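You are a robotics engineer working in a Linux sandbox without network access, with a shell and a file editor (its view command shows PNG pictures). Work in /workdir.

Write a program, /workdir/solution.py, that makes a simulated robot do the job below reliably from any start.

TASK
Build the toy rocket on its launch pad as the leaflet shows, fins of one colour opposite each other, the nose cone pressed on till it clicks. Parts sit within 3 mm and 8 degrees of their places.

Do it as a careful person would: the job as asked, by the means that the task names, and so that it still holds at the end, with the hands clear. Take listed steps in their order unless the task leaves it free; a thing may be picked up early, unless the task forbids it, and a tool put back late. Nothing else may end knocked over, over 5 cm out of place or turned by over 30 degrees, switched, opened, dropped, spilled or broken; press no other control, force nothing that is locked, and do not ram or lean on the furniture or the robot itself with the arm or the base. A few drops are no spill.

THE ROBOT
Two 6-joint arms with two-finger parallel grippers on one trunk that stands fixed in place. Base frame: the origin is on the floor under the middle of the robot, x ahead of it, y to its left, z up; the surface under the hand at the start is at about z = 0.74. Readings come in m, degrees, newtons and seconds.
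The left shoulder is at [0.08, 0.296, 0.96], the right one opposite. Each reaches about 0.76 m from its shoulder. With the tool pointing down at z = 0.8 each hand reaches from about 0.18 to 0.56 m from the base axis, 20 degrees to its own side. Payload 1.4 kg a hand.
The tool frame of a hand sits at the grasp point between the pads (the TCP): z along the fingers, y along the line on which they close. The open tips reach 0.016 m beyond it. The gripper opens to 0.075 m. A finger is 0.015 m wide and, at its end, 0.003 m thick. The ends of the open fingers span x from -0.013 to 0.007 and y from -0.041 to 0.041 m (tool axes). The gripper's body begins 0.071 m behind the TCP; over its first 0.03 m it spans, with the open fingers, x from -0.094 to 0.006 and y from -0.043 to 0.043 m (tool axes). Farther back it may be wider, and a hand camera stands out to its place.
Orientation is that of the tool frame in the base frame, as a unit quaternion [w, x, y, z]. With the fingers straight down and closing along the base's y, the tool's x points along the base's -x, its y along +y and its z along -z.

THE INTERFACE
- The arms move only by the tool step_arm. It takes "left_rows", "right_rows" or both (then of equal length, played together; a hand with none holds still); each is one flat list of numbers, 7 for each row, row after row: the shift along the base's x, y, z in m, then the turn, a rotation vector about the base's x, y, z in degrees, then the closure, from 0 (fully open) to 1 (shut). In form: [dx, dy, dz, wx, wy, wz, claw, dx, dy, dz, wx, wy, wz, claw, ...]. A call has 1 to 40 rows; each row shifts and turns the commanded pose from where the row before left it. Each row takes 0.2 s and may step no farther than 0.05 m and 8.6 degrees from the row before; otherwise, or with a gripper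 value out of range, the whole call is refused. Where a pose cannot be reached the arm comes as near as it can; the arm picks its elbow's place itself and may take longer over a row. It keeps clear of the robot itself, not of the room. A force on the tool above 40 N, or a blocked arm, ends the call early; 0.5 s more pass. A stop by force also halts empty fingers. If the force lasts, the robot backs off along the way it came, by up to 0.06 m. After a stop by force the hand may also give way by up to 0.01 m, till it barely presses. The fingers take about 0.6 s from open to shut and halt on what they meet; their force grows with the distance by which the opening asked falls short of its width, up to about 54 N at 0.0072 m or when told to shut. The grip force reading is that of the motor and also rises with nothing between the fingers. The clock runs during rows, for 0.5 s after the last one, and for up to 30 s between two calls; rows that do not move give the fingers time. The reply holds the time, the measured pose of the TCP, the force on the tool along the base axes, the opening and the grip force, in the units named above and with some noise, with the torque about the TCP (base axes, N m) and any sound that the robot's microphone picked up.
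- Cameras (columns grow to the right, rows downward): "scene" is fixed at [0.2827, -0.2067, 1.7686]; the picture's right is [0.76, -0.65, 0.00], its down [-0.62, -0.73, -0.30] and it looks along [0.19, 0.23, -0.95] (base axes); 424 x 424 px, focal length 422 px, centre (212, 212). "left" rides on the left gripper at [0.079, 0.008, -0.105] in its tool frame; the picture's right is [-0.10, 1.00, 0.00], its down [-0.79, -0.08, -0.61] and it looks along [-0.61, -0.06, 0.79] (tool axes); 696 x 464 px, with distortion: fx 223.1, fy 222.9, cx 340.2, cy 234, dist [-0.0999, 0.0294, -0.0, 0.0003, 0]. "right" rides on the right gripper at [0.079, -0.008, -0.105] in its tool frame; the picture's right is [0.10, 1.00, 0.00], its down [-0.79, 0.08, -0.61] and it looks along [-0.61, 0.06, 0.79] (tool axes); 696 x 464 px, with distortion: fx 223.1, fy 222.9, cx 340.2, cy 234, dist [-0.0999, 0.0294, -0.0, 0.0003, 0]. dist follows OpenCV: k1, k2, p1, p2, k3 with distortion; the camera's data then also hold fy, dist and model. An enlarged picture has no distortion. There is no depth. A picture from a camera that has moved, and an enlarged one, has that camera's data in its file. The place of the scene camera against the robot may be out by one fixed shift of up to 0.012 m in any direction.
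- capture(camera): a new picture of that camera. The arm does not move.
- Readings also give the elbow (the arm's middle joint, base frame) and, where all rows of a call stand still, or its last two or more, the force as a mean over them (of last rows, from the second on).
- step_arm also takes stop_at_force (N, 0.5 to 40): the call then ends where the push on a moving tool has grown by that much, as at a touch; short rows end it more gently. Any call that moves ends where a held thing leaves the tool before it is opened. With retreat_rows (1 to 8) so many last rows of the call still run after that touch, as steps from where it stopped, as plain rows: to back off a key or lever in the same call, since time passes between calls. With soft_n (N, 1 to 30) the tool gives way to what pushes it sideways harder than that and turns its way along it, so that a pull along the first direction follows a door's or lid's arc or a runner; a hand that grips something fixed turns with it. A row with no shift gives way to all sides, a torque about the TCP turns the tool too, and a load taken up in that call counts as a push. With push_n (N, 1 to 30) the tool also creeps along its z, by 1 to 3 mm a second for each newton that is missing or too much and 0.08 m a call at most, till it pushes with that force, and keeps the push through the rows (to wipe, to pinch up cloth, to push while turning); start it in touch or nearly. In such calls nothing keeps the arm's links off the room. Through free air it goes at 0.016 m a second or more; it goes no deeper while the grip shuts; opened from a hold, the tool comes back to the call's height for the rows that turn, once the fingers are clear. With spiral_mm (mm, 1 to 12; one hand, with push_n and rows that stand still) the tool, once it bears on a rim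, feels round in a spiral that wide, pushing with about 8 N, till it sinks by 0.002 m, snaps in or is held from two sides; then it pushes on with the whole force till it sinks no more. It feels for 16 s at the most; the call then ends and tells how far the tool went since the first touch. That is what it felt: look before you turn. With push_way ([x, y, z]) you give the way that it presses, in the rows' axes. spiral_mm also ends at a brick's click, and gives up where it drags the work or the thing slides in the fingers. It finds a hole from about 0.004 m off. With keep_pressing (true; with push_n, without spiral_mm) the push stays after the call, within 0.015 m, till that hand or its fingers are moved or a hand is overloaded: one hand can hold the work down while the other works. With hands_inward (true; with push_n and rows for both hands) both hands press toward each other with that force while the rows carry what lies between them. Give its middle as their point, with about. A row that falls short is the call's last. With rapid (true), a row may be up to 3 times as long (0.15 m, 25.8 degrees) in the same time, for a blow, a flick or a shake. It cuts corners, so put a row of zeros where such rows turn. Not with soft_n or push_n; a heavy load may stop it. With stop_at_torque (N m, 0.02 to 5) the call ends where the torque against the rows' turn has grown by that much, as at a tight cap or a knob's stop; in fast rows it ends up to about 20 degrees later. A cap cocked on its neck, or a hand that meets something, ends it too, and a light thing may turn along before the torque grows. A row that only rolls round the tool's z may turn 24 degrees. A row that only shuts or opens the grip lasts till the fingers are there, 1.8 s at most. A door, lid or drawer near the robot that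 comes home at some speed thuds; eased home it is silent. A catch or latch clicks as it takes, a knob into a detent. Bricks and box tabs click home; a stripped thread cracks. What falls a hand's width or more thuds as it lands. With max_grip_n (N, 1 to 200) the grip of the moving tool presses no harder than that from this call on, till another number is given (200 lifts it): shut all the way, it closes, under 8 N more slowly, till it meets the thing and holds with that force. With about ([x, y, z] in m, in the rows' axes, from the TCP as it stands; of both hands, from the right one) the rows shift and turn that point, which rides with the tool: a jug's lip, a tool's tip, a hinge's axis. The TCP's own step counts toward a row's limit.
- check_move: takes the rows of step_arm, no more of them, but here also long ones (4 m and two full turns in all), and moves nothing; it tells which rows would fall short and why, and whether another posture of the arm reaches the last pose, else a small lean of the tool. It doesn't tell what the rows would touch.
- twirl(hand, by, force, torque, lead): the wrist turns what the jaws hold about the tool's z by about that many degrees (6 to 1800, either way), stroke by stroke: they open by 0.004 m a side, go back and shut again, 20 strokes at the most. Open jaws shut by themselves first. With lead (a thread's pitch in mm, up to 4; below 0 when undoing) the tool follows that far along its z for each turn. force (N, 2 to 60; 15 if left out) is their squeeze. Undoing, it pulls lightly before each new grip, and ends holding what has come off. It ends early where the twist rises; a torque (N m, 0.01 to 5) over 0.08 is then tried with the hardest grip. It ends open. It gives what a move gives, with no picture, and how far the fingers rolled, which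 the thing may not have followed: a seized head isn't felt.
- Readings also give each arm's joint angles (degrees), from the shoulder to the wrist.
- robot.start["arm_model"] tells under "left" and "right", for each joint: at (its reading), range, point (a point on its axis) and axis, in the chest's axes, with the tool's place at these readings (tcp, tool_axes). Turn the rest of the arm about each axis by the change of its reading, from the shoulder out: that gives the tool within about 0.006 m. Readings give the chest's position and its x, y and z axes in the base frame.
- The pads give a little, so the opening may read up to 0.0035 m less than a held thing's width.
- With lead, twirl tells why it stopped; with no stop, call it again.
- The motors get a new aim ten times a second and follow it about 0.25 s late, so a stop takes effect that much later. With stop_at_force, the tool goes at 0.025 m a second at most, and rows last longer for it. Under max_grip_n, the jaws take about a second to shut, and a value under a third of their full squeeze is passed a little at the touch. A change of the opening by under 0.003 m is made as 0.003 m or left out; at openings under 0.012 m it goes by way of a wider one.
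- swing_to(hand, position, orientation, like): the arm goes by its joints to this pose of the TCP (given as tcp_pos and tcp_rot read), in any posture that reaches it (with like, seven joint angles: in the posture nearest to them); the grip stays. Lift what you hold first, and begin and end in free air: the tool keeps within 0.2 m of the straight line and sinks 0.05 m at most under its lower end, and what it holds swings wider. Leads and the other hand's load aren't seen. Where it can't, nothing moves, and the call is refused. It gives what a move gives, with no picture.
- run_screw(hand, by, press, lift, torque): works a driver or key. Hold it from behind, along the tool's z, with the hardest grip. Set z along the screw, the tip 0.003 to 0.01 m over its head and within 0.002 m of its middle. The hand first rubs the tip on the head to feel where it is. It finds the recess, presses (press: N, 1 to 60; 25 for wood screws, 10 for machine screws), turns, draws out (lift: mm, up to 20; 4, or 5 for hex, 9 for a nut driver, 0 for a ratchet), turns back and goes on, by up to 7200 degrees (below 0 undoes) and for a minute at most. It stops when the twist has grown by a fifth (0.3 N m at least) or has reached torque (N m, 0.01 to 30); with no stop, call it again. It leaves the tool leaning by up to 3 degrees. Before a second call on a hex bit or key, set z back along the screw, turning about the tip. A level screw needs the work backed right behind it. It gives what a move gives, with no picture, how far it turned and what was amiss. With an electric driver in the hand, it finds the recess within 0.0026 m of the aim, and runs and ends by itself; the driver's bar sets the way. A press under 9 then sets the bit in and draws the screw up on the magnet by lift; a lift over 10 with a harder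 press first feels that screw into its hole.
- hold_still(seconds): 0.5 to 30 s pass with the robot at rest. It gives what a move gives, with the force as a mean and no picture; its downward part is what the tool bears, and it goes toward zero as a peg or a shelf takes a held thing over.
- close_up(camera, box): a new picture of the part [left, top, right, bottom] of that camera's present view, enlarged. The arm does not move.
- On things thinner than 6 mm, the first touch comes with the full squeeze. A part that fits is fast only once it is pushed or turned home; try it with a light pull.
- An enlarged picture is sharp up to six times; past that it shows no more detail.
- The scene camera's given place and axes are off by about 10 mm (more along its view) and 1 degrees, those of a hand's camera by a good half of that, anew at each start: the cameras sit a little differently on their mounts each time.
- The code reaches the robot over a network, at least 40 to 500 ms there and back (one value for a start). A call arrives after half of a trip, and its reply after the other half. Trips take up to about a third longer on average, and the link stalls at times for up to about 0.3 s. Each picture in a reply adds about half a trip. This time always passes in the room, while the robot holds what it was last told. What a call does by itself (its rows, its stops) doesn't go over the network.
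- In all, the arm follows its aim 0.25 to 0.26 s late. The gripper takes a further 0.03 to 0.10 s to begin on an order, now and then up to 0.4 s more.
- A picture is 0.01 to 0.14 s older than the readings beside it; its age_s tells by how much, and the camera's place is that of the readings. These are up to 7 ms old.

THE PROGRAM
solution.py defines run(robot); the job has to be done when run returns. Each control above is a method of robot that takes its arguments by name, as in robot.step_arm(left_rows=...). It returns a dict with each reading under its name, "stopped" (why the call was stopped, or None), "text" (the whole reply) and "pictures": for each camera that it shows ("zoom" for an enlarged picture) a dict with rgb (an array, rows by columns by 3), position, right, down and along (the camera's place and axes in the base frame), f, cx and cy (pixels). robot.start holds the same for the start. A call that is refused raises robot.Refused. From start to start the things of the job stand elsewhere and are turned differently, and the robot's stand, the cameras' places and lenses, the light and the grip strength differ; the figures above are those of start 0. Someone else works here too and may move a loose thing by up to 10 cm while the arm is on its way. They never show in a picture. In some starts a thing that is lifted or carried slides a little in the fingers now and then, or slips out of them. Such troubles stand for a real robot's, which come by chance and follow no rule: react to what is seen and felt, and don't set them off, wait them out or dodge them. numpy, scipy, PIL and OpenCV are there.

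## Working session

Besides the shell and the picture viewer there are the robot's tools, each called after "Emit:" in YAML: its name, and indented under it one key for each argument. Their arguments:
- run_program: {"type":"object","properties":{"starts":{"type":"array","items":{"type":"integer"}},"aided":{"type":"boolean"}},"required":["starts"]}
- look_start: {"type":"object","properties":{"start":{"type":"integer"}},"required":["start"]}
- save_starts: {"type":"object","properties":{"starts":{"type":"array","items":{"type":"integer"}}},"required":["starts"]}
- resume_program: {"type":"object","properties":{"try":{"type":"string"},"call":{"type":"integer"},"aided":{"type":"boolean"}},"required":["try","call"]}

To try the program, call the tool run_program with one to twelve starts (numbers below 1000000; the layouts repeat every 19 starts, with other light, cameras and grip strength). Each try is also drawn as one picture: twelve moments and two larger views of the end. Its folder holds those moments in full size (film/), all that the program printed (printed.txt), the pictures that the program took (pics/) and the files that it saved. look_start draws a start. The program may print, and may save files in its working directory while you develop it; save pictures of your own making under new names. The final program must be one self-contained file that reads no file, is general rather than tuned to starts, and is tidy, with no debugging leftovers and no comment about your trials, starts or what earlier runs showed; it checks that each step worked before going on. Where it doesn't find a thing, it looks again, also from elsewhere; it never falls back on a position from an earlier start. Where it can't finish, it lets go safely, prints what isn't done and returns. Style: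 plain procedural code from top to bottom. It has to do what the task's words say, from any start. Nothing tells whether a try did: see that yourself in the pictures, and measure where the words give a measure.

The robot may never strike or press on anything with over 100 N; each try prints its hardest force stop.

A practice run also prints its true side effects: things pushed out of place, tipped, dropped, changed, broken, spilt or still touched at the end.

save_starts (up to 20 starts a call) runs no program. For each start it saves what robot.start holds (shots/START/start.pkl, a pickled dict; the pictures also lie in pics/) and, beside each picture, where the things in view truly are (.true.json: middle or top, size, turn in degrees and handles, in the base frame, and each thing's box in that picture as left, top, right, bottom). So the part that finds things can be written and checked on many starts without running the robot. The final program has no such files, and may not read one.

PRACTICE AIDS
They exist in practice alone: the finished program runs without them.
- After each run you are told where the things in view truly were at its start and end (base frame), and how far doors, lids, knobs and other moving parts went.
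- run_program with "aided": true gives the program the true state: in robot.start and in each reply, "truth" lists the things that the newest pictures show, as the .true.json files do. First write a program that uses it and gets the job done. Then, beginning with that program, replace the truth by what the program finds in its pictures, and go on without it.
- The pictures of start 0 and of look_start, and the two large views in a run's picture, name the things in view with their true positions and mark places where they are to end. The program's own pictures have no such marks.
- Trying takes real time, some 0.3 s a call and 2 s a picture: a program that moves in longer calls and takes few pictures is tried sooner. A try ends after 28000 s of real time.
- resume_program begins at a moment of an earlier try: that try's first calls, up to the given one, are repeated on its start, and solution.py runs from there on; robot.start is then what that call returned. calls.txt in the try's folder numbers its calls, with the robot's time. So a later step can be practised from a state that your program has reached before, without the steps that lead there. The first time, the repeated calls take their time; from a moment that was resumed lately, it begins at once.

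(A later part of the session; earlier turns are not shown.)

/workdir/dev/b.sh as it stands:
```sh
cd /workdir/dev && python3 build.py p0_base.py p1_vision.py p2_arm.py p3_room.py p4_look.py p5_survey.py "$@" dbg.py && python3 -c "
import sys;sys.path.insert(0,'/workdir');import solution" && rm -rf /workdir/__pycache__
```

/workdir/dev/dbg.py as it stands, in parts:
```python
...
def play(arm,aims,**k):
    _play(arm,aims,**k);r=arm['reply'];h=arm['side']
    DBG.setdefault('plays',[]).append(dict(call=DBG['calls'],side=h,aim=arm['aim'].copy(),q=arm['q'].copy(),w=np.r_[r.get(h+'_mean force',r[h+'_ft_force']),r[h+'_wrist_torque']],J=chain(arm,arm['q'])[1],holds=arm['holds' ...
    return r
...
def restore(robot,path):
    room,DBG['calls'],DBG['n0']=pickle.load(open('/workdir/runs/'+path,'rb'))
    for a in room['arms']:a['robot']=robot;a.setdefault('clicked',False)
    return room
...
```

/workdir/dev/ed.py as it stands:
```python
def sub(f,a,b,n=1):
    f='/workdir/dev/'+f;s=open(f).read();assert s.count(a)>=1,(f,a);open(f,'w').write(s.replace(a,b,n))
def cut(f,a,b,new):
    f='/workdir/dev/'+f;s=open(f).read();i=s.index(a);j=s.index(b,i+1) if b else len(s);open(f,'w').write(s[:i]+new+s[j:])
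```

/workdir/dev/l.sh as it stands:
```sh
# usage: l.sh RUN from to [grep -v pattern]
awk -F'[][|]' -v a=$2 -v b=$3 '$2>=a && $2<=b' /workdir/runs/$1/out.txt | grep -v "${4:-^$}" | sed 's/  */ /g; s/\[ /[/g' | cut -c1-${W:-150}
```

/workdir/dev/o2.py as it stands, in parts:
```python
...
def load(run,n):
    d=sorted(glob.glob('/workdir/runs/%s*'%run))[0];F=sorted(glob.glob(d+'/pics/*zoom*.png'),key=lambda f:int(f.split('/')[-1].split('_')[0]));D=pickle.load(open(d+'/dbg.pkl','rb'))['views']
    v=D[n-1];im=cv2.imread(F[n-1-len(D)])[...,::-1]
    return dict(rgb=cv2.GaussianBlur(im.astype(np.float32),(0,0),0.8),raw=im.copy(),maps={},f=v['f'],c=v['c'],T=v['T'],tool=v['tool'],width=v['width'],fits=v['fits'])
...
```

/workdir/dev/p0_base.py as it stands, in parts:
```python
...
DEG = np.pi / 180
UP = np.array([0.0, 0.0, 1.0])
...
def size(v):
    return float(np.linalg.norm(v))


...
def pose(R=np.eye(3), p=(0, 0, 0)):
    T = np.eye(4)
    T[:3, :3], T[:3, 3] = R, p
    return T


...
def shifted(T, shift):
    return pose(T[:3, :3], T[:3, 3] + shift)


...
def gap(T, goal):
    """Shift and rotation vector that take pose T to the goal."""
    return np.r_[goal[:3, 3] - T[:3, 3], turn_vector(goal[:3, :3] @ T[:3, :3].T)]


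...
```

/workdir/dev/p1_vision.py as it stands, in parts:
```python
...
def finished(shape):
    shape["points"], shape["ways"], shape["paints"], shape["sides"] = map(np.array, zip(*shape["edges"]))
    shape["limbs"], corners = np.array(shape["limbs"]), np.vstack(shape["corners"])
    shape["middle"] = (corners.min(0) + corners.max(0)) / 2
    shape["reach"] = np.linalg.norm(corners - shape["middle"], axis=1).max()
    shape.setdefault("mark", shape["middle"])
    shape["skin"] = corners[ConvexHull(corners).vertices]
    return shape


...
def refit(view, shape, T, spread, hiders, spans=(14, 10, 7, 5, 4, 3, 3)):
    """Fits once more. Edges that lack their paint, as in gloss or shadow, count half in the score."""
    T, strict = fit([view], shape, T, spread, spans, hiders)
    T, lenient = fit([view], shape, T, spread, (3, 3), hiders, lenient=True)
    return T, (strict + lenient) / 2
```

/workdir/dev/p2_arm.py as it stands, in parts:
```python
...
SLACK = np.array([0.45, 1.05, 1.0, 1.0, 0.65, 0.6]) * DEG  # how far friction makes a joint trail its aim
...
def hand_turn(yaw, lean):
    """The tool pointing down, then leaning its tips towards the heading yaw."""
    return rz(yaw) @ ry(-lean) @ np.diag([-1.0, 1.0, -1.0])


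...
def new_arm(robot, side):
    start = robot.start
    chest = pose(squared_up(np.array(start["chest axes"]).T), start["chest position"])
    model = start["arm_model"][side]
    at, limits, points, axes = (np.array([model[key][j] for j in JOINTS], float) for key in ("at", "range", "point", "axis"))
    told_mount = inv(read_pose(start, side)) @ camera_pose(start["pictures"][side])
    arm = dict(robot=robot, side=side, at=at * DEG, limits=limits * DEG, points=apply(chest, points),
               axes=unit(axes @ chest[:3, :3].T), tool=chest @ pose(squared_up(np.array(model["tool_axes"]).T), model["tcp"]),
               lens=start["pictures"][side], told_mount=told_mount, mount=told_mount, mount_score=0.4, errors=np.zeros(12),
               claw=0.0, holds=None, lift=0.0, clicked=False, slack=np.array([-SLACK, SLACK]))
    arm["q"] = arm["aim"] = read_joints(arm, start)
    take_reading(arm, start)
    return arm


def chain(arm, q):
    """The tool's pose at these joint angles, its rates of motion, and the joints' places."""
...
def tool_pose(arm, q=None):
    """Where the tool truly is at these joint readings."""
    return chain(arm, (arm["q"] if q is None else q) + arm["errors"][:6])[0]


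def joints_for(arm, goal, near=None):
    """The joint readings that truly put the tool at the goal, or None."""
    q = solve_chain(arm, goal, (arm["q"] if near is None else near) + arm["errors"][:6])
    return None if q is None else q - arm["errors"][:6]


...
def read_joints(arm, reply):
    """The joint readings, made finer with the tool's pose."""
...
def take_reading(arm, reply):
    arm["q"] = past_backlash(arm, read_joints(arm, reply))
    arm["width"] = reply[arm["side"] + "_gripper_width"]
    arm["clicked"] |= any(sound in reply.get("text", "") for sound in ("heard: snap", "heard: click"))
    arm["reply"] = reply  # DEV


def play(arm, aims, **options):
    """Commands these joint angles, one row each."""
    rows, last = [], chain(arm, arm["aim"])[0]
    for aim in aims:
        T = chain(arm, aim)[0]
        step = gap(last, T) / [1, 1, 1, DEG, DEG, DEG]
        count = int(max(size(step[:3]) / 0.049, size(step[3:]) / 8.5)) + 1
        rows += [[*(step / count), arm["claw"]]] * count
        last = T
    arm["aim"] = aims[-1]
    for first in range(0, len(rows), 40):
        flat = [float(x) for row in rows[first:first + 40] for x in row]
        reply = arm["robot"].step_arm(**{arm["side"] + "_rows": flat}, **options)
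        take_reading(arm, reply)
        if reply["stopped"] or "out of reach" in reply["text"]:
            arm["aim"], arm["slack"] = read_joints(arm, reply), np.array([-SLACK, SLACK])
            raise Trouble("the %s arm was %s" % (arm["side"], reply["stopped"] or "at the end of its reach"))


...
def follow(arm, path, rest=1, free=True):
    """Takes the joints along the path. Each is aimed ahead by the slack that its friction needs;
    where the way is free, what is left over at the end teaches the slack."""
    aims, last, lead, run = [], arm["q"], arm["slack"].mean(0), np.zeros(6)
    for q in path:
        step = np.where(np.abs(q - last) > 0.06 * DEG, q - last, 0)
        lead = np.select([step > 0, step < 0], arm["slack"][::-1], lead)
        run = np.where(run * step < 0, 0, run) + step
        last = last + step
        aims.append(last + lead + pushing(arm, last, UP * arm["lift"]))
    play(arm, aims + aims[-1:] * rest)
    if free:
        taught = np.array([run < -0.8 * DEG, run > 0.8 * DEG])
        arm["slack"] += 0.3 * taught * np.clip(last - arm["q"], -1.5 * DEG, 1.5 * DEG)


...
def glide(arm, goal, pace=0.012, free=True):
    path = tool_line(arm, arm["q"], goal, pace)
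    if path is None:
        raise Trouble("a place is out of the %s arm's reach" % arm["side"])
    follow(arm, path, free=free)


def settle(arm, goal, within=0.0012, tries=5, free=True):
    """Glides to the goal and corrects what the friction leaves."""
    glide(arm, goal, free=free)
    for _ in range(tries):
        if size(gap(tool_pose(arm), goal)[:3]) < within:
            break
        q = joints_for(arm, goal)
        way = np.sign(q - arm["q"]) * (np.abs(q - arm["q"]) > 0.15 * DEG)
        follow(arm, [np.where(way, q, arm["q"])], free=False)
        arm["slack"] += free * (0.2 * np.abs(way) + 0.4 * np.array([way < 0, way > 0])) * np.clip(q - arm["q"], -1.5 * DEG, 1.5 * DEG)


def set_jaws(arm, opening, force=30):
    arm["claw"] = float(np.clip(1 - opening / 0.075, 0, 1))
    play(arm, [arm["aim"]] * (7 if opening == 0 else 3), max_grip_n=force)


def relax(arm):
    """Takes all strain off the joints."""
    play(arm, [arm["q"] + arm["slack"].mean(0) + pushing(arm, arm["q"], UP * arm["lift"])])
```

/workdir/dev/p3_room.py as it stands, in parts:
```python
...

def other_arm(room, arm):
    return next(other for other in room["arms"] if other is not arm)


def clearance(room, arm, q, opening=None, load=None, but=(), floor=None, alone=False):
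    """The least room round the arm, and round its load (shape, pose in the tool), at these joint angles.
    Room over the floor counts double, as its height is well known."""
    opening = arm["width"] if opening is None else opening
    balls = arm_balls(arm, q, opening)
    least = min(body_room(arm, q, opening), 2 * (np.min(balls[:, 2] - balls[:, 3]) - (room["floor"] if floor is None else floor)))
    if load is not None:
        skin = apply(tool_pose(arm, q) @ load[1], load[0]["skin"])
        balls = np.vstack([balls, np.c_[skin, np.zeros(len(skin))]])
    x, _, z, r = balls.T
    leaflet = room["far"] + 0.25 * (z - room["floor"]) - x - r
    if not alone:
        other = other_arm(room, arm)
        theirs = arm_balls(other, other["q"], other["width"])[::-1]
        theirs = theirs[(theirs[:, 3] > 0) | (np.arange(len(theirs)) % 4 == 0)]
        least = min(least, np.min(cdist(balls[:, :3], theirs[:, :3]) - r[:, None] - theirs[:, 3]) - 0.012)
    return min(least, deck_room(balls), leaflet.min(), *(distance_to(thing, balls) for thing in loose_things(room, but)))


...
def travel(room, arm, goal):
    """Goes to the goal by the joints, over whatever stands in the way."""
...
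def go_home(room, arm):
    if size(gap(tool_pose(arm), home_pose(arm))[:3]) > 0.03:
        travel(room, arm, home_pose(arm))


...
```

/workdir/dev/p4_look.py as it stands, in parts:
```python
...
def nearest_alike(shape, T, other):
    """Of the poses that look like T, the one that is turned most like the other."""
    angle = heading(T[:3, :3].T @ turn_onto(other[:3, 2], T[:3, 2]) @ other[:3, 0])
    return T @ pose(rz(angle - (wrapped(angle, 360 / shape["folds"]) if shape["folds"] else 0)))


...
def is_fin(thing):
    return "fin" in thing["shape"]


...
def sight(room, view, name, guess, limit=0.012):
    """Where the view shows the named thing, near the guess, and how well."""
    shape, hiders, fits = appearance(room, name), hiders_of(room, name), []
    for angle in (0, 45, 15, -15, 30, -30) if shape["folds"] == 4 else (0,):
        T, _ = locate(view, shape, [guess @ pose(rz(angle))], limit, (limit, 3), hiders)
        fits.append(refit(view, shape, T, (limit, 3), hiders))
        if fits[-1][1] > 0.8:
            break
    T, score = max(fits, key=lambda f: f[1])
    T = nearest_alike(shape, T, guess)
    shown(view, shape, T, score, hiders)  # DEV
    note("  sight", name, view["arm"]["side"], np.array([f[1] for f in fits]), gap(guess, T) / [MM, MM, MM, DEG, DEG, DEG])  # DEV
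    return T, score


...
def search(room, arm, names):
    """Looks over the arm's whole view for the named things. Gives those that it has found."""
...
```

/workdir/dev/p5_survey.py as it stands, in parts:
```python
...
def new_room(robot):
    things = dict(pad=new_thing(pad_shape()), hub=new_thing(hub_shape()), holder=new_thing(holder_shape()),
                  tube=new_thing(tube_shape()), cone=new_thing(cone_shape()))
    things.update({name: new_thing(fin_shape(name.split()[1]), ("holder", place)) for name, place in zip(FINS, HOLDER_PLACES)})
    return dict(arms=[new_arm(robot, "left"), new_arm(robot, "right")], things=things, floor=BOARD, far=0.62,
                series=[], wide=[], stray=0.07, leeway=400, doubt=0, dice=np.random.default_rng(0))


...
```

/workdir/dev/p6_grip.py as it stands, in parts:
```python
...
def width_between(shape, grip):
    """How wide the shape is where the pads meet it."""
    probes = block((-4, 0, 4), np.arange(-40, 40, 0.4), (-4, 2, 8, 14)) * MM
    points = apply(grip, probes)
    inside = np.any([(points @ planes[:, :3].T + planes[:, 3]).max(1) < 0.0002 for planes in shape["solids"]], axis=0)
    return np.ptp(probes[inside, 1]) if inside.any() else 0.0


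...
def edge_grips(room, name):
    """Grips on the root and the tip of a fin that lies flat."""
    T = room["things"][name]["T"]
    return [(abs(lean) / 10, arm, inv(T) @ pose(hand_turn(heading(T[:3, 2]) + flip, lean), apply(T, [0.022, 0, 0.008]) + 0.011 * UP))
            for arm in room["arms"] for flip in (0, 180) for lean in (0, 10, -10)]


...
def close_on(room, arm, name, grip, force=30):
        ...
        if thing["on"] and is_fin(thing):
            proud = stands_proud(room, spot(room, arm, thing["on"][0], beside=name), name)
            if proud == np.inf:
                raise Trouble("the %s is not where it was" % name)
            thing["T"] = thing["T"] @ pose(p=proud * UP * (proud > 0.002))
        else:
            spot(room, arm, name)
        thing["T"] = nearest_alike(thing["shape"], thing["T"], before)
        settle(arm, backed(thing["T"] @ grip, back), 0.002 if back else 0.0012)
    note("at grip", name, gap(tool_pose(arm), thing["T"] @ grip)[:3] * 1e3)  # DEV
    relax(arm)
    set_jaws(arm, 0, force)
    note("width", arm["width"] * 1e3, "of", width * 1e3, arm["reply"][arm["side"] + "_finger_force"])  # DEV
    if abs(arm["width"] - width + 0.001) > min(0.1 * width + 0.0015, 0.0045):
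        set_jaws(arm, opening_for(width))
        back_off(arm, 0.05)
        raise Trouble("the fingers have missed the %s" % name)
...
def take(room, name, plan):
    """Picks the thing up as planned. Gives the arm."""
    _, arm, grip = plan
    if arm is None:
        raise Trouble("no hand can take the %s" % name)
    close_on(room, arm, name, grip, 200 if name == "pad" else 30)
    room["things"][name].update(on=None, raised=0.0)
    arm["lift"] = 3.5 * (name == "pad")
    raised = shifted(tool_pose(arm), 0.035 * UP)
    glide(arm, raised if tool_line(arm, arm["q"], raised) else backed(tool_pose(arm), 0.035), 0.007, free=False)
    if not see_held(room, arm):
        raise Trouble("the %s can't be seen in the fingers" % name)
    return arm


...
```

```bash
cd /workdir/dev; cat > /tmp/p.py <<'E'
import pickle,sys,numpy as np
np.set_printoptions(precision=2,suppress=True,linewidth=200,sign=' ',floatmode='fixed')
for run,a,b in (('023_start4',233,241),('023_start18',326,334),('023_start18',363,371),('025_start7',511,519)):
    P=pickle.load(open('/workdir/runs/%s/dbg.pkl'%run,'rb'))['plays'];print(run);last=None
    for p in P:
        if a<=p['call']<=b and p['side']=='right':
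            if last is None:print('q',np.degrees(p['q']))
            print(p['call'],'lead',np.degrees(p['aim']-p['q']),'dq',np.degrees(p['q']-last['q']) if last else '',p['w'][:3].round(0))
            last=p
E
python3 /tmp/p.py
```

```text
023_start4
q [ 42.93  52.10  57.17  67.96  76.56 -92.71]
233 lead [-0.02 -2.07  1.18 -1.61 -0.05 -0.03] dq  [ 2.00  1.00 -1.00]
234 lead [-0.02 -2.06  1.19 -1.61 -0.04 -0.03] dq [ 0.00 -0.01 -0.01 -0.00  0.00  0.00] [ 1.00  1.00 -1.00]
236 lead [ 0.52  0.40  2.28 -1.51  0.59  0.48] dq [ 0.58  1.24  1.62 -4.01  0.32  0.71] [ 1.00  1.00  2.00]
237 lead [-0.02 -2.08  2.13 -1.44 -0.04 -0.03] dq [ 0.00 -0.03  0.52 -0.16  0.00  0.00] [ 2.00  1.00 -1.00]
238 lead [-0.02 -2.08  2.13 -1.44 -0.04 -0.03] dq [ 0.00  0.00  0.00  0.00  0.00  0.00] [ 2.00  2.00  0.00]
239 lead [-0.02 -2.04  2.06 -1.38 -0.04 -0.03] dq [ 0.00 -0.04  0.07 -0.06  0.00  0.00] [ 2.00  2.00  0.00]
240 lead [-0.02 -1.97  1.29 -0.13 -0.04 -0.03] dq [ 0.00 -0.06  0.77  0.00  0.00  0.00] [ 3.00  3.00  0.00]
241 lead [-0.02 -1.90  0.10 -0.12 -0.04 -0.03] dq [ 0.00 -0.07  0.10 -0.01  0.00  0.00] [ 1.00  1.00 -1.00]
023_start18
q [  46.48   50.04   60.04   66.79  102.62   91.88]
326 lead [-0.09  2.43 -3.09  2.13  0.63  0.43] dq  [-4.00 -4.00  0.00]
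327 lead [-0.57  2.46 -3.09  2.16  0.63  0.43] dq [-0.07 -0.03  0.00 -0.03  0.00  0.00] [-0.00  0.00  0.00]
329 lead [-0.60  2.76 -1.74  1.11 -0.27 -0.06] dq [-0.45  0.44  4.24 -6.06 -0.02 -0.47] [-0.00  1.00 -0.00]
330 lead [-0.05  2.84 -3.44  3.08  0.63  0.53] dq [ 0.00  0.19 -0.03  0.29  0.00 -0.10] [-2.00 -4.00  0.00]
331 lead [-0.05  2.77 -3.42  2.68  0.63  1.34] dq [ 0.00  0.07 -0.02  0.40  0.00 -0.05] [-2.00 -2.00  1.00]
332 lead [-0.05  2.76 -3.42  2.69  0.63  1.34] dq [ 0.00  0.01  0.00 -0.01  0.00  0.00] [-2.00 -3.00  0.00]
333 lead [-0.05  2.75 -3.41  2.69  0.63  1.34] dq [ 0.00  0.00 -0.01 -0.01  0.00 -0.00] [-2.00 -2.00  0.00]
334 lead [-0.05  2.75 -3.40  2.70  0.63  1.34] dq [ 0.00  0.00 -0.01 -0.01  0.00  0.00] [-2.00 -2.00 -0.00]
023_start18
q [  46.82   50.71   58.53   67.40  103.25   91.88]
363 lead [ 0.04  0.33 -2.28  1.81  0.58  0.48] dq  [ 1.00  2.00  0.00]
364 lead [ 0.04  0.32 -2.27  1.81  0.58  0.48] dq [ 0.00  0.00 -0.01 -0.01  0.00  0.00] [ 1.00  2.00 -0.00]
366 lead [-0.49  2.20 -0.94  0.65  0.58  0.15] dq [-0.35  0.66  3.93 -5.50  0.00 -0.64] [ 0.00 -0.00  1.00]
367 lead [-0.43  2.27 -2.75  2.44  0.58  0.99] dq [-0.06  0.01  0.07  0.28  0.00  0.23] [-2.00 -2.00 -1.00]
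368 lead [-0.43  2.23 -2.66  2.36  0.58  0.48] dq [ 0.00  0.04 -0.08  0.08  0.00  0.00] [-2.00 -2.00  0.00]
369 lead [-0.42  2.22 -2.66  2.37  0.58  0.48] dq [-0.01  0.00 -0.01 -0.01  0.00  0.00] [-2.00 -1.00  0.00]
370 lead [-0.41  2.22 -2.67  2.36  0.58  0.48] dq [-0.01  0.01  0.01  0.00  0.00  0.00] [-2.00 -2.00  0.00]
371 lead [-0.40  2.19 -2.64  2.36  0.58  0.45] dq [-0.01  0.03 -0.03  0.01  0.00  0.03] [-2.00 -2.00  0.00]
025_start7
q [ 41.74  45.80  67.66  56.85  99.07  43.00]
511 lead [-0.20  0.42  2.53 -1.54 -1.37 -0.19] dq  [-0.00  0.00  1.00]
512 lead [ 0.57 -2.52  2.12  0.09 -1.07  0.04] dq [ 0.00 -0.08  0.84  0.92 -0.41 -0.29] [ 3.00  3.00 -1.00]
514 lead [ 0.13  0.67  2.21 -1.49 -0.36 -0.01] dq [-0.61  1.37  2.51 -5.11 -0.04 -0.08] [ 0.00  1.00  1.00]
515 lead [ 0.85 -2.28  1.48  0.45 -0.35  0.62] dq [ 0.66 -0.24  0.83  0.27  0.00  0.00] [ 3.00  2.00 -1.00]
516 lead [ 0.11 -0.76 -0.50 -0.64 -0.39  0.58] dq [-0.78 -0.00 -0.79  0.00  0.03  0.04] [-2.00 -1.00 -1.00]
517 lead [ 0.77 -0.65  0.87 -0.48 -0.35  0.62] dq [ 0.67 -0.10  1.14 -0.16  0.00  0.00] [ 2.00  1.00  0.00]
518 lead [-0.06  0.90 -0.18  0.54 -0.35  0.63] dq [-0.35  0.08 -1.47  0.11  0.00 -0.01] [-3.00 -3.00  0.00]
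519 lead [ 0.42 -0.71  1.91 -0.60 -0.35  0.67] dq [ 0.00 -0.01  0.03  0.00  0.00 -0.05] [ 2.00  2.00  1.00]
```

```bash
cd /workdir/dev; cat > /tmp/p.py <<'E'
import pickle,sys,glob,numpy as np
np.set_printoptions(precision=1,suppress=True,linewidth=200,sign=' ',floatmode='fixed')
R=[]
for d in sorted(glob.glob('/workdir/runs/023_start*')):
    P=pickle.load(open(d+'/dbg.pkl','rb'))['plays'];last={}
    for p in P:
        s=p['side']
        if s in last and np.linalg.norm(p['w'][:3])<6 and not p['holds']:
            R.append((int(d.split('start')[1]),s=='right',p['call'],*np.degrees(p['q']),*np.degrees(p['aim']-p['q']),*np.degrees(p['q']-last[s]['q']),*(p['J']@(p['aim']-p['q']))[:3]*1e3))
        last[s]=p
R=np.array(R);q=R[:,3:9];L=R[:,9:15];D=R[:,15:21];C=R[:,21:24]
for lo,hi in ((40,56),(56,62),(62,68),(68,75),(75,85),(85,100),(100,120),(120,160)):
    m=(q[:,2]>lo)&(q[:,2]<=hi);o='%3d-%3d n%4d'%(lo,hi,m.sum())
    for j in (1,2,3):
        for s in (-1,1):
            k=m&(D[:,j]*s>0.4)&(D[:,j]*s<8)
            o+=' | j%d%s '%(j,'+' if s>0 else '-')+(str(np.percentile(L[k,j],[10,50,90]))+'%d'%k.sum() if k.sum() else '')
    print(o)
E
python3 /tmp/p.py
```

```text
 40- 56 n  40 | j1- [-1.9 -1.7 -1.1]6 | j1+ [ 0.9  1.7  2.0]4 | j2- [-1.9  0.2  1.5]8 | j2+ [ 1.5  1.6  1.8]2 | j3- [-0.5 -0.5 -0.5]1 | j3+ [-1.2  0.2  1.0]6
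 56- 62 n 133 | j1- [-1.9 -1.3 -0.6]7 | j1+ [ 0.2  1.6  2.3]20 | j2- [-3.1 -1.7  0.5]21 | j2+ [-0.8  1.1  2.2]18 | j3- [-1.3 -0.9  0.2]16 | j3+ [-0.6  0.7  2.3]23
 62- 68 n 152 | j1- [-2.5 -1.9 -1.2]18 | j1+ [-0.0  1.3  2.1]23 | j2- [-1.9 -0.5  0.3]21 | j2+ [-1.0  0.5  2.3]28 | j3- [-1.6 -0.8  0.9]33 | j3+ [ 0.5  0.8  2.1]11
 68- 75 n 216 | j1- [-2.7 -2.0 -1.2]8 | j1+ [-0.2  1.0  1.7]48 | j2- [-2.0 -1.2  0.0]19 | j2+ [ 0.1  1.2  1.9]42 | j3- [-1.6 -1.2 -0.2]42 | j3+ [ 0.4  0.7  1.1]14
 75- 85 n 177 | j1- [-2.0 -1.8 -1.4]14 | j1+ [-0.0  1.2  1.6]32 | j2- [-1.5 -0.9 -0.4]19 | j2+ [-0.2  0.6  1.3]35 | j3- [-1.4 -0.9 -0.1]32 | j3+ [ 0.2  0.7  1.1]18
 85-100 n 333 | j1- [-2.0 -1.4 -0.8]39 | j1+ [ 0.9  1.2  1.5]48 | j2- [-2.7 -1.2 -0.5]50 | j2+ [-0.3  0.7  1.2]41 | j3- [-1.3 -0.8  0.1]55 | j3+ [ 0.5  0.8  1.9]45
100-120 n1028 | j1- [-1.8 -1.2 -0.6]110 | j1+ [ 0.4  1.0  1.5]153 | j2- [-2.0 -1.0 -0.1]189 | j2+ [-0.8  0.5  1.1]206 | j3- [-1.1 -0.7  0.3]160 | j3+ [-0.4  0.8  1.3]129
120-160 n 674 | j1- [-1.3 -0.7  0.6]34 | j1+ [ 0.5  0.9  1.2]110 | j2- [-1.5 -0.9 -0.5]77 | j2+ [-0.2  0.6  1.1]139 | j3- [-1.3 -0.8 -0.3]98 | j3+ [ 0.4  0.6  1.1]24
```

```bash
cd /workdir/dev; grep "right.*slack" /workdir/runs/023_start18/out.txt /workdir/runs/023_start4/out.txt | sed 's/ \[.*slack//; s/  */ /g; s/.*start//' | head -7 | cut -c1-120; cat > /tmp/p.py <<'E'
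import pickle,sys,numpy as np
np.set_printoptions(precision=1,suppress=True,linewidth=200,sign=' ',floatmode='fixed')
for run,a,b in (('023_start18',312,345),('023_start4',222,248)):
    P=pickle.load(open('/workdir/runs/%s/dbg.pkl'%run,'rb'))['plays'];print(run);last=None
    for p in P:
        if a<=p['call']<=b and p['side']=='right':
            c=p['J']@(p['aim']-p['q']);tau=p['J'].T@p['w']
            print(p['call'],'q',np.degrees(p['q'][1:4]),'lead',np.degrees(p['aim']-p['q'])[1:4],'dq',np.degrees(p['q']-last['q'])[1:4] if last else '','cart',c[:3]*1e3,'tau->deg',-np.degrees(tau/[80,80,80,10,10,10])[1:4])
            last=p
E
python3 /tmp/p.py
```

```text
18/out.txt:[49|39] right [-0.489 -0.886 -1.069 -0.768 -0.731 -0.534 0.444 0.944 0.789 0.833 0.572 0.536]
18/out.txt:[76|50] right [-0.489 -0.886 -1.069 -0.768 -0.731 -0.534 0.444 0.944 0.789 0.833 0.572 0.536]
18/out.txt:[351|115] right [-0.2 -1.3 -1.3 -1. -0.2 -0. 0.4 2.1 0.4 1.2 1.5 1.1]
18/out.txt:[387|124] right [-0.2 -1.2 -1.6 -0.7 -0.2 0.1 0.3 2. 0.2 1.4 1.3 1. ]
18/out.txt:[521|159] right [-0.3 -1. -1.4 -1.5 -0.3 0.2 0.3 1.1 0.7 0.7 1.3 1. ]
4/out.txt:[48|38] right [-0.483 -0.918 -1.093 -0.936 -0.51 -0.624 0.525 0.868 0.889 0.999 0.518 0.49 ]
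4/out.txt:[257|101] right [-0.7 -1.3 -1. -1.2 -0.6 -0.6 0.5 0.9 1.3 1. 0.4 0.4]
023_start18
312 q [ 27.3 115.3  -0.0] lead [ 1.1  1.2 -2.0] dq  cart [ -2.5  -2.3 -11.2] tau->deg [ 0.3  0.2  0.6]
313 q [ 28.8 115.7  -1.9] lead [ 1.1  1.4 -2.2] dq [ 1.5  0.4 -1.8] cart [ -3.3  -2.5 -11.6] tau->deg [ 1.1  0.4  0.2]
314 q [ 28.8 115.7  -1.8] lead [-0.1 -0.0 -0.4] dq [ 0.0  0.0  0.0] cart [ 2.8 -0.0  1.6] tau->deg [ 0.5 -0.1 -1.0]
315 q [ 28.8 115.7  -1.8] lead [-0.1  0.0 -0.4] dq [ 0.0 -0.0  0.0] cart [ 2.8 -0.0  1.6] tau->deg [ 0.1 -0.0 -0.2]
316 q [  21.8  116.0    5.7] lead [-1.6  1.1  0.1] dq [-7.0  0.3  7.5] cart [ 1.7 -6.9  5.5] tau->deg [ 0.1  0.6  3.5]
319 q [  21.7  116.1    5.7] lead [-1.5  0.9  0.1] dq [-0.1  0.1  0.0] cart [ 1.7 -6.1  5.6] tau->deg [-0.1  0.4  2.5]
320 q [ 49.0  52.6  74.8] lead [ 2.8 -3.9  2.6] dq [ 27.3 -63.4  69.1] cart [ 2.4  1.6 -5.3] tau->deg [-0.5 -1.1 -7.8]
322 q [ 49.5  60.8  65.1] lead [ 2.7 -1.7  1.1] dq [ 0.5  8.2 -9.7] cart [  2.1  -4.0 -14.3] tau->deg [ 0.6  0.3  0.1]
323 q [ 49.8  60.4  66.3] lead [ 2.7 -3.5  2.6] dq [ 0.3 -0.4  1.3] cart [ 2.5 -0.8 -6.4] tau->deg [-0.7 -1.1 -6.3]
324 q [ 49.9  60.3  66.7] lead [ 2.6 -3.4  2.3] dq [ 0.1 -0.1  0.3] cart [ 3.1 -0.1 -6.3] tau->deg [-0.5 -1.0 -6.8]
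325 q [ 49.9  60.2  66.6] lead [ 2.6 -3.3  2.3] dq [ 0.0 -0.1 -0.0] cart [ 3.3 -0.1 -6.4] tau->deg [-0.1 -0.6 -4.8]
326 q [ 50.0  60.0  66.8] lead [ 2.4 -3.1  2.1] dq [ 0.1 -0.2  0.2] cart [ 3.0 -0.7 -6.2] tau->deg [-0.3 -1.0 -7.5]
327 q [ 50.0  60.0  66.8] lead [ 2.5 -3.1  2.2] dq [-0.0  0.0 -0.0] cart [ 5.9 -3.6 -6.4] tau->deg [-0.0 -0.0 -0.1]
329 q [ 50.5  64.3  60.7] lead [ 2.8 -1.7  1.1] dq [ 0.4  4.2 -6.1] cart [  1.9  -4.3 -14.9] tau->deg [-0.0  0.1  0.7]
330 q [ 50.6  64.2  61.0] lead [ 2.8 -3.4  3.1] dq [ 0.2 -0.0  0.3] cart [ 0.7 -2.6 -8.4] tau->deg [-0.2 -0.7 -5.5]
331 q [ 50.7  64.2  61.4] lead [ 2.8 -3.4  2.7] dq [ 0.1 -0.0  0.4] cart [ 2.4 -0.9 -7.7] tau->deg [-0.0 -0.5 -4.2]
332 q [ 50.7  64.2  61.4] lead [ 2.8 -3.4  2.7] dq [ 0.0  0.0 -0.0] cart [ 2.4 -0.9 -7.6] tau->deg [-0.3 -0.7 -5.0]
333 q [ 50.7  64.2  61.4] lead [ 2.8 -3.4  2.7] dq [ 0.0 -0.0 -0.0] cart [ 2.3 -1.0 -7.6] tau->deg [-0.2 -0.6 -4.4]
334 q [ 50.7  64.2  61.4] lead [ 2.7 -3.4  2.7] dq [ 0.0 -0.0 -0.0] cart [ 2.3 -1.0 -7.6] tau->deg [-0.3 -0.7 -4.3]
335 q [ 50.7  64.8  61.3] lead [ 0.4 -1.2  0.4] dq [ 0.0  0.5 -0.1] cart [ 4.4  1.2  2.0] tau->deg [ 0.5  0.7  3.8]
336 q [ 50.5  65.2  60.6] lead [ 0.6 -1.6  1.0] dq [-0.2  0.4 -0.6] cart [ 3.8  0.5  2.0] tau->deg [ 0.8  0.8  2.7]
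337 q [ 50.5  65.2  60.6] lead [ 0.7 -1.7  1.1] dq [-0.0  0.0 -0.0] cart [ 3.7  0.4  1.9] tau->deg [ 0.4  0.6  3.1]
338 q [ 47.9  59.2  69.4] lead [-0.6 -3.2  2.4] dq [-2.6 -6.0  8.8] cart [  3.0   5.3  19.3] tau->deg [-0.4 -0.1  1.1]
340 q [ 47.9  60.2  68.7] lead [ 0.4 -1.7  1.0] dq [ 0.0  1.1 -0.7] cart [ 4.1  1.0  4.4] tau->deg [ 0.6  1.0  5.6]
341 q [ 47.8  48.1  81.3] lead [ 2.9 -4.0  2.7] dq [ -0.1 -12.1  12.7] cart [ 3.1 -0.2 -5.5] tau->deg [-0.4 -1.1 -8.2]
343 q [ 47.8  48.0  81.6] lead [ 2.9 -3.9  2.5] dq [ 0.0 -0.1  0.2] cart [ 3.5  0.2 -5.8] tau->deg [-0.6 -1.1 -7.6]
344 q [-20.2 110.5  61.9] lead [-1.3  1.5 -2.0] dq [-68.0  62.5 -19.6] cart [ 2.1  1.3 -0.6] tau->deg [ 0.2  0.6  2.6]
023_start4
222 q [  30.6  112.9    0.4] lead [-0.2  0.0 -0.1] dq  cart [ 0.9  0.6  2.1] tau->deg [ 0.0 -0.2 -1.0]
223 q [  23.8  113.5    6.8] lead [-1.7  0.7  1.4] dq [-6.9  0.7  6.4] cart [-4.4 -4.3  5.9] tau->deg [ 0.1  0.7  3.5]
226 q [  23.6  113.6    7.0] lead [-1.5  0.5  1.2] dq [-0.1  0.1  0.2] cart [-3.5 -3.5  5.9] tau->deg [ 0.0  0.5  2.9]
227 q [ 51.5  48.0  76.9] lead [ 1.3 -1.0  0.8] dq [ 27.9 -65.6  69.9] cart [-0.4 -0.5 -6.5] tau->deg [-0.7 -1.1 -7.8]
229 q [ 52.3  57.1  67.4] lead [ 0.3  1.2 -1.1] dq [ 0.7  9.1 -9.5] cart [-5.3  2.6 -7.8] tau->deg [ 0.7  0.6  2.3]
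230 q [ 52.2  57.0  68.5] lead [-2.2  1.4  0.1] dq [-0.0 -0.1  1.1] cart [-2.1 -2.0 11.5] tau->deg [ 0.3  0.8  5.4]
231 q [ 52.2  57.0  67.4] lead [-2.1  1.3 -1.0] dq [-0.0  0.1 -1.1] cart [  1.7   1.5  11.9] tau->deg [ 0.3  0.9  7.2]
232 q [ 52.1  57.1  68.1] lead [-2.1  1.3  0.5] dq [-0.0  0.0  0.7] cart [-3.0 -2.9 11.4] tau->deg [ 0.0  0.5  4.9]
233 q [ 52.1  57.2  68.0] lead [-2.1  1.2 -1.6] dq [-0.0  0.1 -0.1] cart [  3.9   3.5  12.0] tau->deg [-0.1  0.2  2.3]
234 q [ 52.1  57.2  68.0] lead [-2.1  1.2 -1.6] dq [-0.0 -0.0 -0.0] cart [  3.8   3.5  11.9] tau->deg [-0.1  0.2  2.0]
236 q [ 53.3  58.8  64.0] lead [ 0.4  2.3 -1.5] dq [ 1.2  1.6 -4.0] cart [ -6.2  -2.1 -13.5] tau->deg [ 0.8  0.7  2.2]
237 q [ 53.3  59.3  63.8] lead [-2.1  2.1 -1.4] dq [-0.0  0.5 -0.2] cart [ 0.2  0.1  7.9] tau->deg [-0.3  0.2  2.9]
238 q [ 53.3  59.3  63.8] lead [-2.1  2.1 -1.4] dq [ 0.0  0.0  0.0] cart [ 0.2  0.1  7.9] tau->deg [ 0.3  0.7  4.1]
239 q [ 53.3  59.4  63.7] lead [-2.0  2.1 -1.4] dq [-0.0  0.1 -0.1] cart [ 0.2  0.1  7.8] tau->deg [ 0.3  0.6  4.2]
240 q [ 53.2  60.1  63.7] lead [-2.0  1.3 -0.1] dq [-0.1  0.8  0.0] cart [-1.0 -1.0 10.5] tau->deg [ 0.5  1.0  6.0]
241 q [ 53.1  60.2  63.7] lead [-1.9  0.1 -0.1] dq [-0.1  0.1 -0.0] cart [  3.2   2.9  15.3] tau->deg [-0.1  0.1  1.7]
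242 q [ 53.1  60.3  63.7] lead [-0.3  0.2 -0.1] dq [ 0.0  0.0  0.0] cart [ 0.3  0.2  1.6] tau->deg [-0.2 -0.4 -2.7]
243 q [ 53.2  59.9  63.5] lead [-0.3  0.5  0.1] dq [ 0.0 -0.4 -0.2] cart [-1.8 -1.5  0.1] tau->deg [-0.0 -0.2 -1.4]
244 q [ 53.2  59.9  63.5] lead [-0.3  0.6  0.1] dq [ 0.0 -0.0 -0.0] cart [-1.8 -1.6  0.1] tau->deg [-0.1 -0.1 -0.6]
245 q [ 52.2  50.6  74.0] lead [-1.7 -0.8  1.0] dq [-1.0 -9.3 10.5] cart [ 4.5 -1.5 17.8] tau->deg [-0.4 -0.3 -1.1]
247 q [ 52.2  50.6  74.1] lead [-0.3  0.3 -0.2] dq [ 0.0 -0.1  0.1] cart [ 0.1  0.0  1.3] tau->deg [-0.7 -1.0 -5.8]
```

```bash
cd /workdir/dev; cat > /tmp/p.py <<'E'
import pickle,sys,numpy as np
np.set_printoptions(precision=1,suppress=True,linewidth=200,sign=' ',floatmode='fixed')
for run,stop in (('023_start18',60),('023_start5',72),('023_start11',488),('023_start13',378),('023_start10',76),('023_start8',356),('023_start12',200)):
    P=pickle.load(open('/workdir/runs/%s/dbg.pkl'%run,'rb'))['plays']
    for side in ('left','right'):
        Q=[p for p in P if p['side']==side]
        def bias(Q):
            L=np.degrees([p['aim']-p['q'] for p in Q[1:]]);D=np.degrees(np.diff([p['q'] for p in Q],axis=0));F=np.array([np.linalg.norm(p['w'][:3])<6 for p in Q[1:]])
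            return np.array([(np.median(L[F&(D[:,j]>1),j])+np.median(L[F&(D[:,j]<-1),j]))/2 for j in range(6)])
        A=[p for p in Q if p['call']<stop];B=[p for p in Q if stop<p['call']<stop+200]
        print(run[4:],side[0],'before',bias(A),'after',bias(B),'last lead',np.degrees(A[-1]['aim']-A[-1]['q']))
E
python3 /tmp/p.py 2>/dev/null; grep -h "stopped in row" /workdir/runs/023_start18/out.txt | head -1 | cut -c1-700
```

```text
start18 l before [-0.2  0.2 -0.0 -0.3 -0.1 -0.2] after [ 0.1  0.0 -0.3 -0.2  0.1  0.1] last lead [-0.1  0.2  0.1 -0.2 -0.0 -0.1]
start18 r before [-0.1  0.0 -0.3  0.0 -0.2 -0.0] after [-0.0 -0.7  0.7 -1.0  0.7  0.4] last lead [-0.5 -0.8  0.6 -0.6  0.5  0.5]
start5 l before [-0.2  0.2 -0.1 -0.2 -0.1 -0.1] after [ 0.1 -0.3 -0.1  0.1  0.1  0.0] last lead [-0.1 -3.1 -1.8 -0.9  0.0 -0.0]
start5 r before [ 0.2  0.0 -0.2  0.1 -0.0  0.0] after [ nan  nan  nan  nan  nan  nan] last lead [ 0.0  0.1 -0.3  0.1 -0.0 -0.1]
start11 l before [-0.1 -0.3  0.3 -0.2 -0.1 -0.1] after [ 0.1  0.1 -0.1 -0.0  0.1  0.1] last lead [-0.1 -1.4  0.2 -0.3 -0.0  0.0]
start11 r before [ 0.0  0.2 -0.4 -0.0  0.0  0.0] after [ 0.3  0.1 -0.2  0.6 -0.2  0.1] last lead [-0.2 -0.5  0.8  0.7 -0.3 -0.3]
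start13 l before [ 0.0 -0.2 -0.1 -0.2 -0.0  0.0] after [ 0.3  0.1 -0.2 -0.1  0.2  0.2] last lead [-0.0 -2.0 -0.8  0.3 -0.2 -0.0]
start13 r before [ 0.0 -0.2  0.2 -0.4 -0.0 -0.1] after [ 0.1 -0.8  0.2  0.4  0.6 -0.2] last lead [-0.6 -1.0 -0.9  0.8  0.7 -0.5]
start10 l before [-0.1  0.1 -0.4 -0.1  0.0  0.0] after [ 0.3 -0.2  0.3  0.4 -0.6  0.0] last lead [-0.3 -0.6  0.7  1.0 -0.5 -0.5]
start10 r before [-0.0  0.1 -0.1 -0.1 -0.0 -0.0] after [ 0.3 -0.1 -0.6  0.1  0.3  0.1] last lead [-0.0  0.1 -0.1  0.1 -0.0  0.0]
start8 l before [-0.1  0.1 -0.1 -0.1 -0.0 -0.1] after [ 0.5  0.2 -1.6  1.2 -0.2 -0.0] last lead [-1.8  4.6  1.0 -2.6  3.6  7.5]
start8 r before [-0.0 -0.2 -0.2 -0.0  0.1 -0.0] after [-0.0  0.1 -0.3  0.8 -0.8 -0.2] last lead [-0.7 -0.3  0.2  1.3 -1.0 -0.7]
start12 l before [ 0.1  0.1 -0.2 -0.1  0.0 -0.0] after [-0.0  0.1 -0.2 -0.1 -0.1 -0.1] last lead [-0.5 -0.9  1.0  0.6 -0.6 -0.8]
start12 r before [-0.1 -0.3 -0.3  0.1  0.0 -0.1] after [-0.1 -0.2 -0.2  0.0 -0.0 -0.1] last lead [-0.1 -0.0 -0.1  0.1  0.1 -0.1]
[60|41]   >> step_arm {} stopped in row 9 (left hand): the held thing left the tool; the commanded pose is now the measured one ['stopped in row 9 (left hand): the held thing left the tool; the commanded pose is now the measured one']
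```

```bash
cd /workdir/dev; cat > /tmp/p.py <<'E'
import pickle,sys,glob,re,numpy as np
D=pickle.load(open('/workdir/runs/025_start7/dbg.pkl','rb'))
for n in('blue rocket fin','fin holder'):
    for k,t in D['truth'][n]:
        if k in(536,540,541,542,545,568,569):print(n,k,t['centre'],t['yaw'],t['tilt'])
last=None
for k,t in D['truth']['fin holder']:
    if last is None or np.abs(np.array(t['centre'])-last).max()>0.0015:print('holder',k,t['centre'],t['yaw']);last=np.array(t['centre'])
for d in sorted(glob.glob('/workdir/runs/02[0-5]_start*')):
    L=open(d+'/out.txt').read().split('\n');D=pickle.load(open(d+'/dbg.pkl','rb'))
    for i,l in enumerate(L):
        if 'TROUBLE' in l and 'left the tool' in l:
            c=int(l[1:].split('|')[0]);w=[x for x in L[:i] if 'at grip' in x][-1];c0=int(w[1:].split('|')[0]);name=w.split('at grip ')[1].split(' [')[0]
            tn={'pad':'launch pad','hub':'fin hub','tube':'rocket body tube','cone':'nose cone'}.get(name)
            T=[(k,t['centre'],t['tilt']) for k,t in D['truth'].get(tn,[]) if k in(c0,c-1,c,c+2)]
            print(d[-11:],name,'calls since grip',c-c0,re.search(r'row \d+',l)[0],[(k-c,p[2],t) for k,p,t in T])
E
python3 /tmp/p.py
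```

```text
blue rocket fin 536 [0.361, -0.225, 0.775] -175.0 0
blue rocket fin 536 [0.367, -0.297, 0.775] -175.0 0
blue rocket fin 540 [0.361, -0.224, 0.776] -174.0 0
blue rocket fin 540 [0.367, -0.295, 0.775] -174.0 0
blue rocket fin 541 [0.362, -0.223, 0.775] -174.0 0
blue rocket fin 541 [0.367, -0.295, 0.775] -174.0 0
blue rocket fin 542 [0.362, -0.223, 0.775] -174.0 0
blue rocket fin 542 [0.367, -0.295, 0.775] -174.0 0
blue rocket fin 545 [0.362, -0.223, 0.775] -174.0 0
blue rocket fin 545 [0.367, -0.295, 0.775] -174.0 0
blue rocket fin 568 [0.362, -0.223, 0.776] -173.0 0
blue rocket fin 568 [0.367, -0.295, 0.775] -174.0 0
blue rocket fin 569 [0.361, -0.224, 0.808] -173.0 1
blue rocket fin 569 [0.367, -0.295, 0.775] -174.0 0
fin holder 536 [0.361, -0.243, 0.756] -85.0 0
fin holder 540 [0.361, -0.242, 0.756] -84.0 0
fin holder 541 [0.361, -0.242, 0.756] -84.0 0
fin holder 542 [0.361, -0.242, 0.756] -84.0 0
fin holder 545 [0.361, -0.242, 0.756] -84.0 0
fin holder 568 [0.361, -0.242, 0.756] -84.0 0
fin holder 569 [0.361, -0.242, 0.756] -84.0 0
holder 0 [0.359, -0.255, 0.756] -88.0
holder 107 [0.359, -0.257, 0.756] -88.0
holder 149 [0.361, -0.243, 0.756] -85.0
holder 652 [0.361, -0.241, 0.756] -84.0
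/021_start1 cone calls since grip 3 row 9 [(-3, 0.769, 103), (-1, 0.769, 103), (0, 0.769, 103), (2, 0.769, 103)]Traceback (most recent call last):
  File "/tmp/p.py", line 10, in <module>
    L=open(d+'/out.txt').read().split('\n');D=pickle.load(open(d+'/dbg.pkl','rb'))
      ~~~~^^^^^^^^^^^^^^
FileNotFoundError: [Errno 2] No such file or directory: '/workdir/runs/022_start0/out.txt'
```

```bash
cd /workdir/dev; sed -i "s/02\[0-5\]_start/02[13]_start/; /^for n in('blue/,/^    if last is None/d" /tmp/p.py; python3 /tmp/p.py; W=150 sh l.sh 025_start7 146 150 ">>"; grep -h "plan .* fin" /workdir/runs/023_start*/out.txt | awk '{printf "%s ", $6}'
```

```text
/021_start1 cone calls since grip 3 row 9 [(-3, 0.769, 103), (-1, 0.769, 103), (0, 0.769, 103), (2, 0.769, 103)]
023_start11 cone calls since grip 5 row 7 [(-5, 0.768, 103), (-1, 0.804, 103), (0, 0.769, 103), (2, 0.769, 103)]
023_start13 cone calls since grip 5 row 7 [(-5, 0.76, 103), (-1, 0.784, 102), (0, 0.76, 103), (2, 0.76, 103)]
023_start13 cone calls since grip 3 row 7 [(-3, 0.768, 103), (-1, 0.769, 103), (0, 0.769, 103), (2, 0.769, 103)]
023_start18 pad calls since grip 3 row 9 [(-3, 0.791, 0), (-1, 0.792, 0), (0, 0.791, 0), (2, 0.791, 0)]
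023_start18 cone calls since grip 3 row 9 [(-3, 0.769, 103), (-1, 0.769, 103), (0, 0.769, 103), (2, 0.769, 103)]
/023_start5 pad calls since grip 5 row 7 [(-5, 0.791, 0), (-1, 0.817, 1), (0, 0.791, 0), (2, 0.791, 0)]
/023_start5 hub calls since grip 5 row 10 [(-5, 0.782, 0), (-1, 0.797, 1), (0, 0.771, 94), (2, 0.77, 95)]
[146|15] width 3.3 of 4 32.7
[148|16] sight first yellow fin right [0.87] [0.203 0.076 -0.29 -0.689 0.735 0.507]
[148|16] travel right [0.361 -0.014 0.863] routes [9.4] 8.39
[150|16] look from left 1.33
[150|16] travel left [0.311 0.089 0.932] routes [26.1] 20
9.28 9.48 8.97 9.32 8.17 8.22 7.85 8.83 8.17 8.17 7.85 7.85 8.17 8.64 7.86 8.97 8.17 8.17 7.85 7.85 8.17 8.36 7.85 9.14 8.17 8.34 7.85 8.8 8.43 8.82 8.31 8.97 8.19 8.17 7.85 7.85 
```

```bash
cd /workdir/dev; cat > /tmp/e.py <<'E'
from ed import *
sub('p2_arm.py','''            arm["aim"], arm["slack"] = read_joints(arm, reply), np.array([-SLACK, SLACK])
''','''            for halted in (arm, arm["other"]) if reply["stopped"] else (arm,):
                halted.update(aim=read_joints(halted, reply), slack=np.array([-SLACK, SLACK]), adrift=True)
''')
sub('p2_arm.py','lift=0.0, clicked=False,','lift=0.0, clicked=False, adrift=False,')
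cut('p2_arm.py','def settle','def set_jaws','''def settle(arm, goal, within=0.0012, tries=5, free=True):
    """Glides to the goal and corrects what the friction leaves, aiming farther where a joint sticks."""
    glide(arm, goal, free=free)
    usual = arm["slack"]
    for _ in range(tries):
        if size(gap(tool_pose(arm), goal)[:3]) < within:
            break
        q = joints_for(arm, goal)
        way = np.sign(q - arm["q"]) * (np.abs(q - arm["q"]) > 0.15 * DEG)
        follow(arm, [np.where(way, q, arm["q"])], free=False)
        more = arm["slack"] - usual + 0.6 * np.array([way < 0, way > 0]) * (q - arm["q"])
        arm["slack"] = usual + np.clip(more, -DEG, DEG)
    arm["slack"] = usual


def aim_anew(arm):
    """After a stop, the commanded pose is only roughly known. This tells it to the robot outright."""
    T = chain(arm, arm["aim"])[0]
    orientation, like = np.roll(Rotation.from_matrix(T[:3, :3]).as_quat(), 1), np.insert(arm["aim"] / DEG, 2, 0)
    arm["adrift"] = False
    take_reading(arm, arm["robot"].swing_to(hand=arm["side"], position=T[:3, 3].tolist(), orientation=orientation.tolist(), like=like.tolist()))


''')
sub('p2_arm.py','''        arm["slack"] += 0.3 * taught * np.clip(last - arm["q"], -1.5 * DEG, 1.5 * DEG)''','''        arm["slack"] = np.clip(arm["slack"] + 0.3 * taught * np.clip(last - arm["q"], -1.5 * DEG, 1.5 * DEG), -2.4 * DEG, 2.4 * DEG)''')
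sub('p5_survey.py','''    return dict(arms=[new_arm(robot, "left"), new_arm(robot, "right")], things''','''    left, right = new_arm(robot, "left"), new_arm(robot, "right")
    left["other"], right["other"] = right, left
    return dict(arms=[left, right], things''')
cut('p3_room.py','def other_arm','def clearance','')
import re,glob
for f in glob.glob('/workdir/dev/p[3-8]_*.py'):
    s=open(f).read();s=re.sub(r'other_arm\(room, (\w+)\)',r'\1["other"]',s);open(f,'w').write(s)
sub('p6_grip.py','np.arange(-40, 40, 0.4), (-4, 2, 8, 14))','np.arange(-40, 40, 0.4), np.arange(-4, 15, 3))')
sub('p6_grip.py','for lean in (0, 10, -10)]','for lean in (5, 15, -5, 25, -15)]')
sub('p6_grip.py','''0.002 if back else 0.0012)''','''0.002 if back else 0.0012, free=back > 0)''')
sub('p6_grip.py','''    raised = shifted(tool_pose(arm), 0.035 * UP)''','''    raised = shifted(tool_pose(arm), (0.055 if is_fin(room["things"][name]) else 0.035) * UP)''')
sub('p1_vision.py','shape["skin"] = corners[ConvexHull(corners).vertices]','shape["skin"] = np.vstack([corners[ConvexHull(corners).vertices], shape["points"][::9]])')
sub('p4_look.py','''    T, score = max(fits, key=lambda f: f[1])
    T = nearest_alike(shape, T, guess)''','''    else:
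        fits.append(refit(view, shape, guess, (limit, 3), hiders))
    T, score = max(fits, key=lambda f: f[1])
    T = nearest_alike(shape, T, guess)''')
sub('dbg.py',"a.setdefault('clicked',False)","a.setdefault('clicked',False);a.setdefault('adrift',False);a['other']=[b for b in room['arms'] if b is not a][0]")
E
PYTHONPATH=. python3 /tmp/e.py
cat > x_sync.py <<'E'
def run(robot):
    room=new_room(robot);arm=room['arms'][0];go_home(room,arm)
    def bias(tag):
        q0=arm['aim'].copy();L=[]
        for s in (1,-1):
            play(arm,[q0-s*2*DEG,q0-s*4*DEG,q0-s*4*DEG,q0-s*2*DEG,q0,q0]);L.append(arm['aim']-read_joints(arm,arm['reply']))
        print(tag,(np.mean(L,0)/DEG).round(2))
    bias('base')
    robot.step_arm(left_rows=[0.005,0,0.004,1,0,0,0]);bias('drift')
    q=arm['q'];aim_anew(arm);print(arm['reply']['text'][-200:],(arm['q']-q)/DEG,(arm['aim']-arm['q'])/DEG);bias('anew')
    travel(room,arm,pose(hand_turn(-20,40),[0.45,0.1,0.9]));bias('base2')
    set_jaws(arm,0.02);aim_anew(arm);print(arm['width']);bias('anew2')
E
sed -i "s/^RESUME=.*/RESUME=None/" dbg.py; sh b.sh p6_grip.py p7_fit.py p8_job.py x_sync.py
```

```text
(no output)
```

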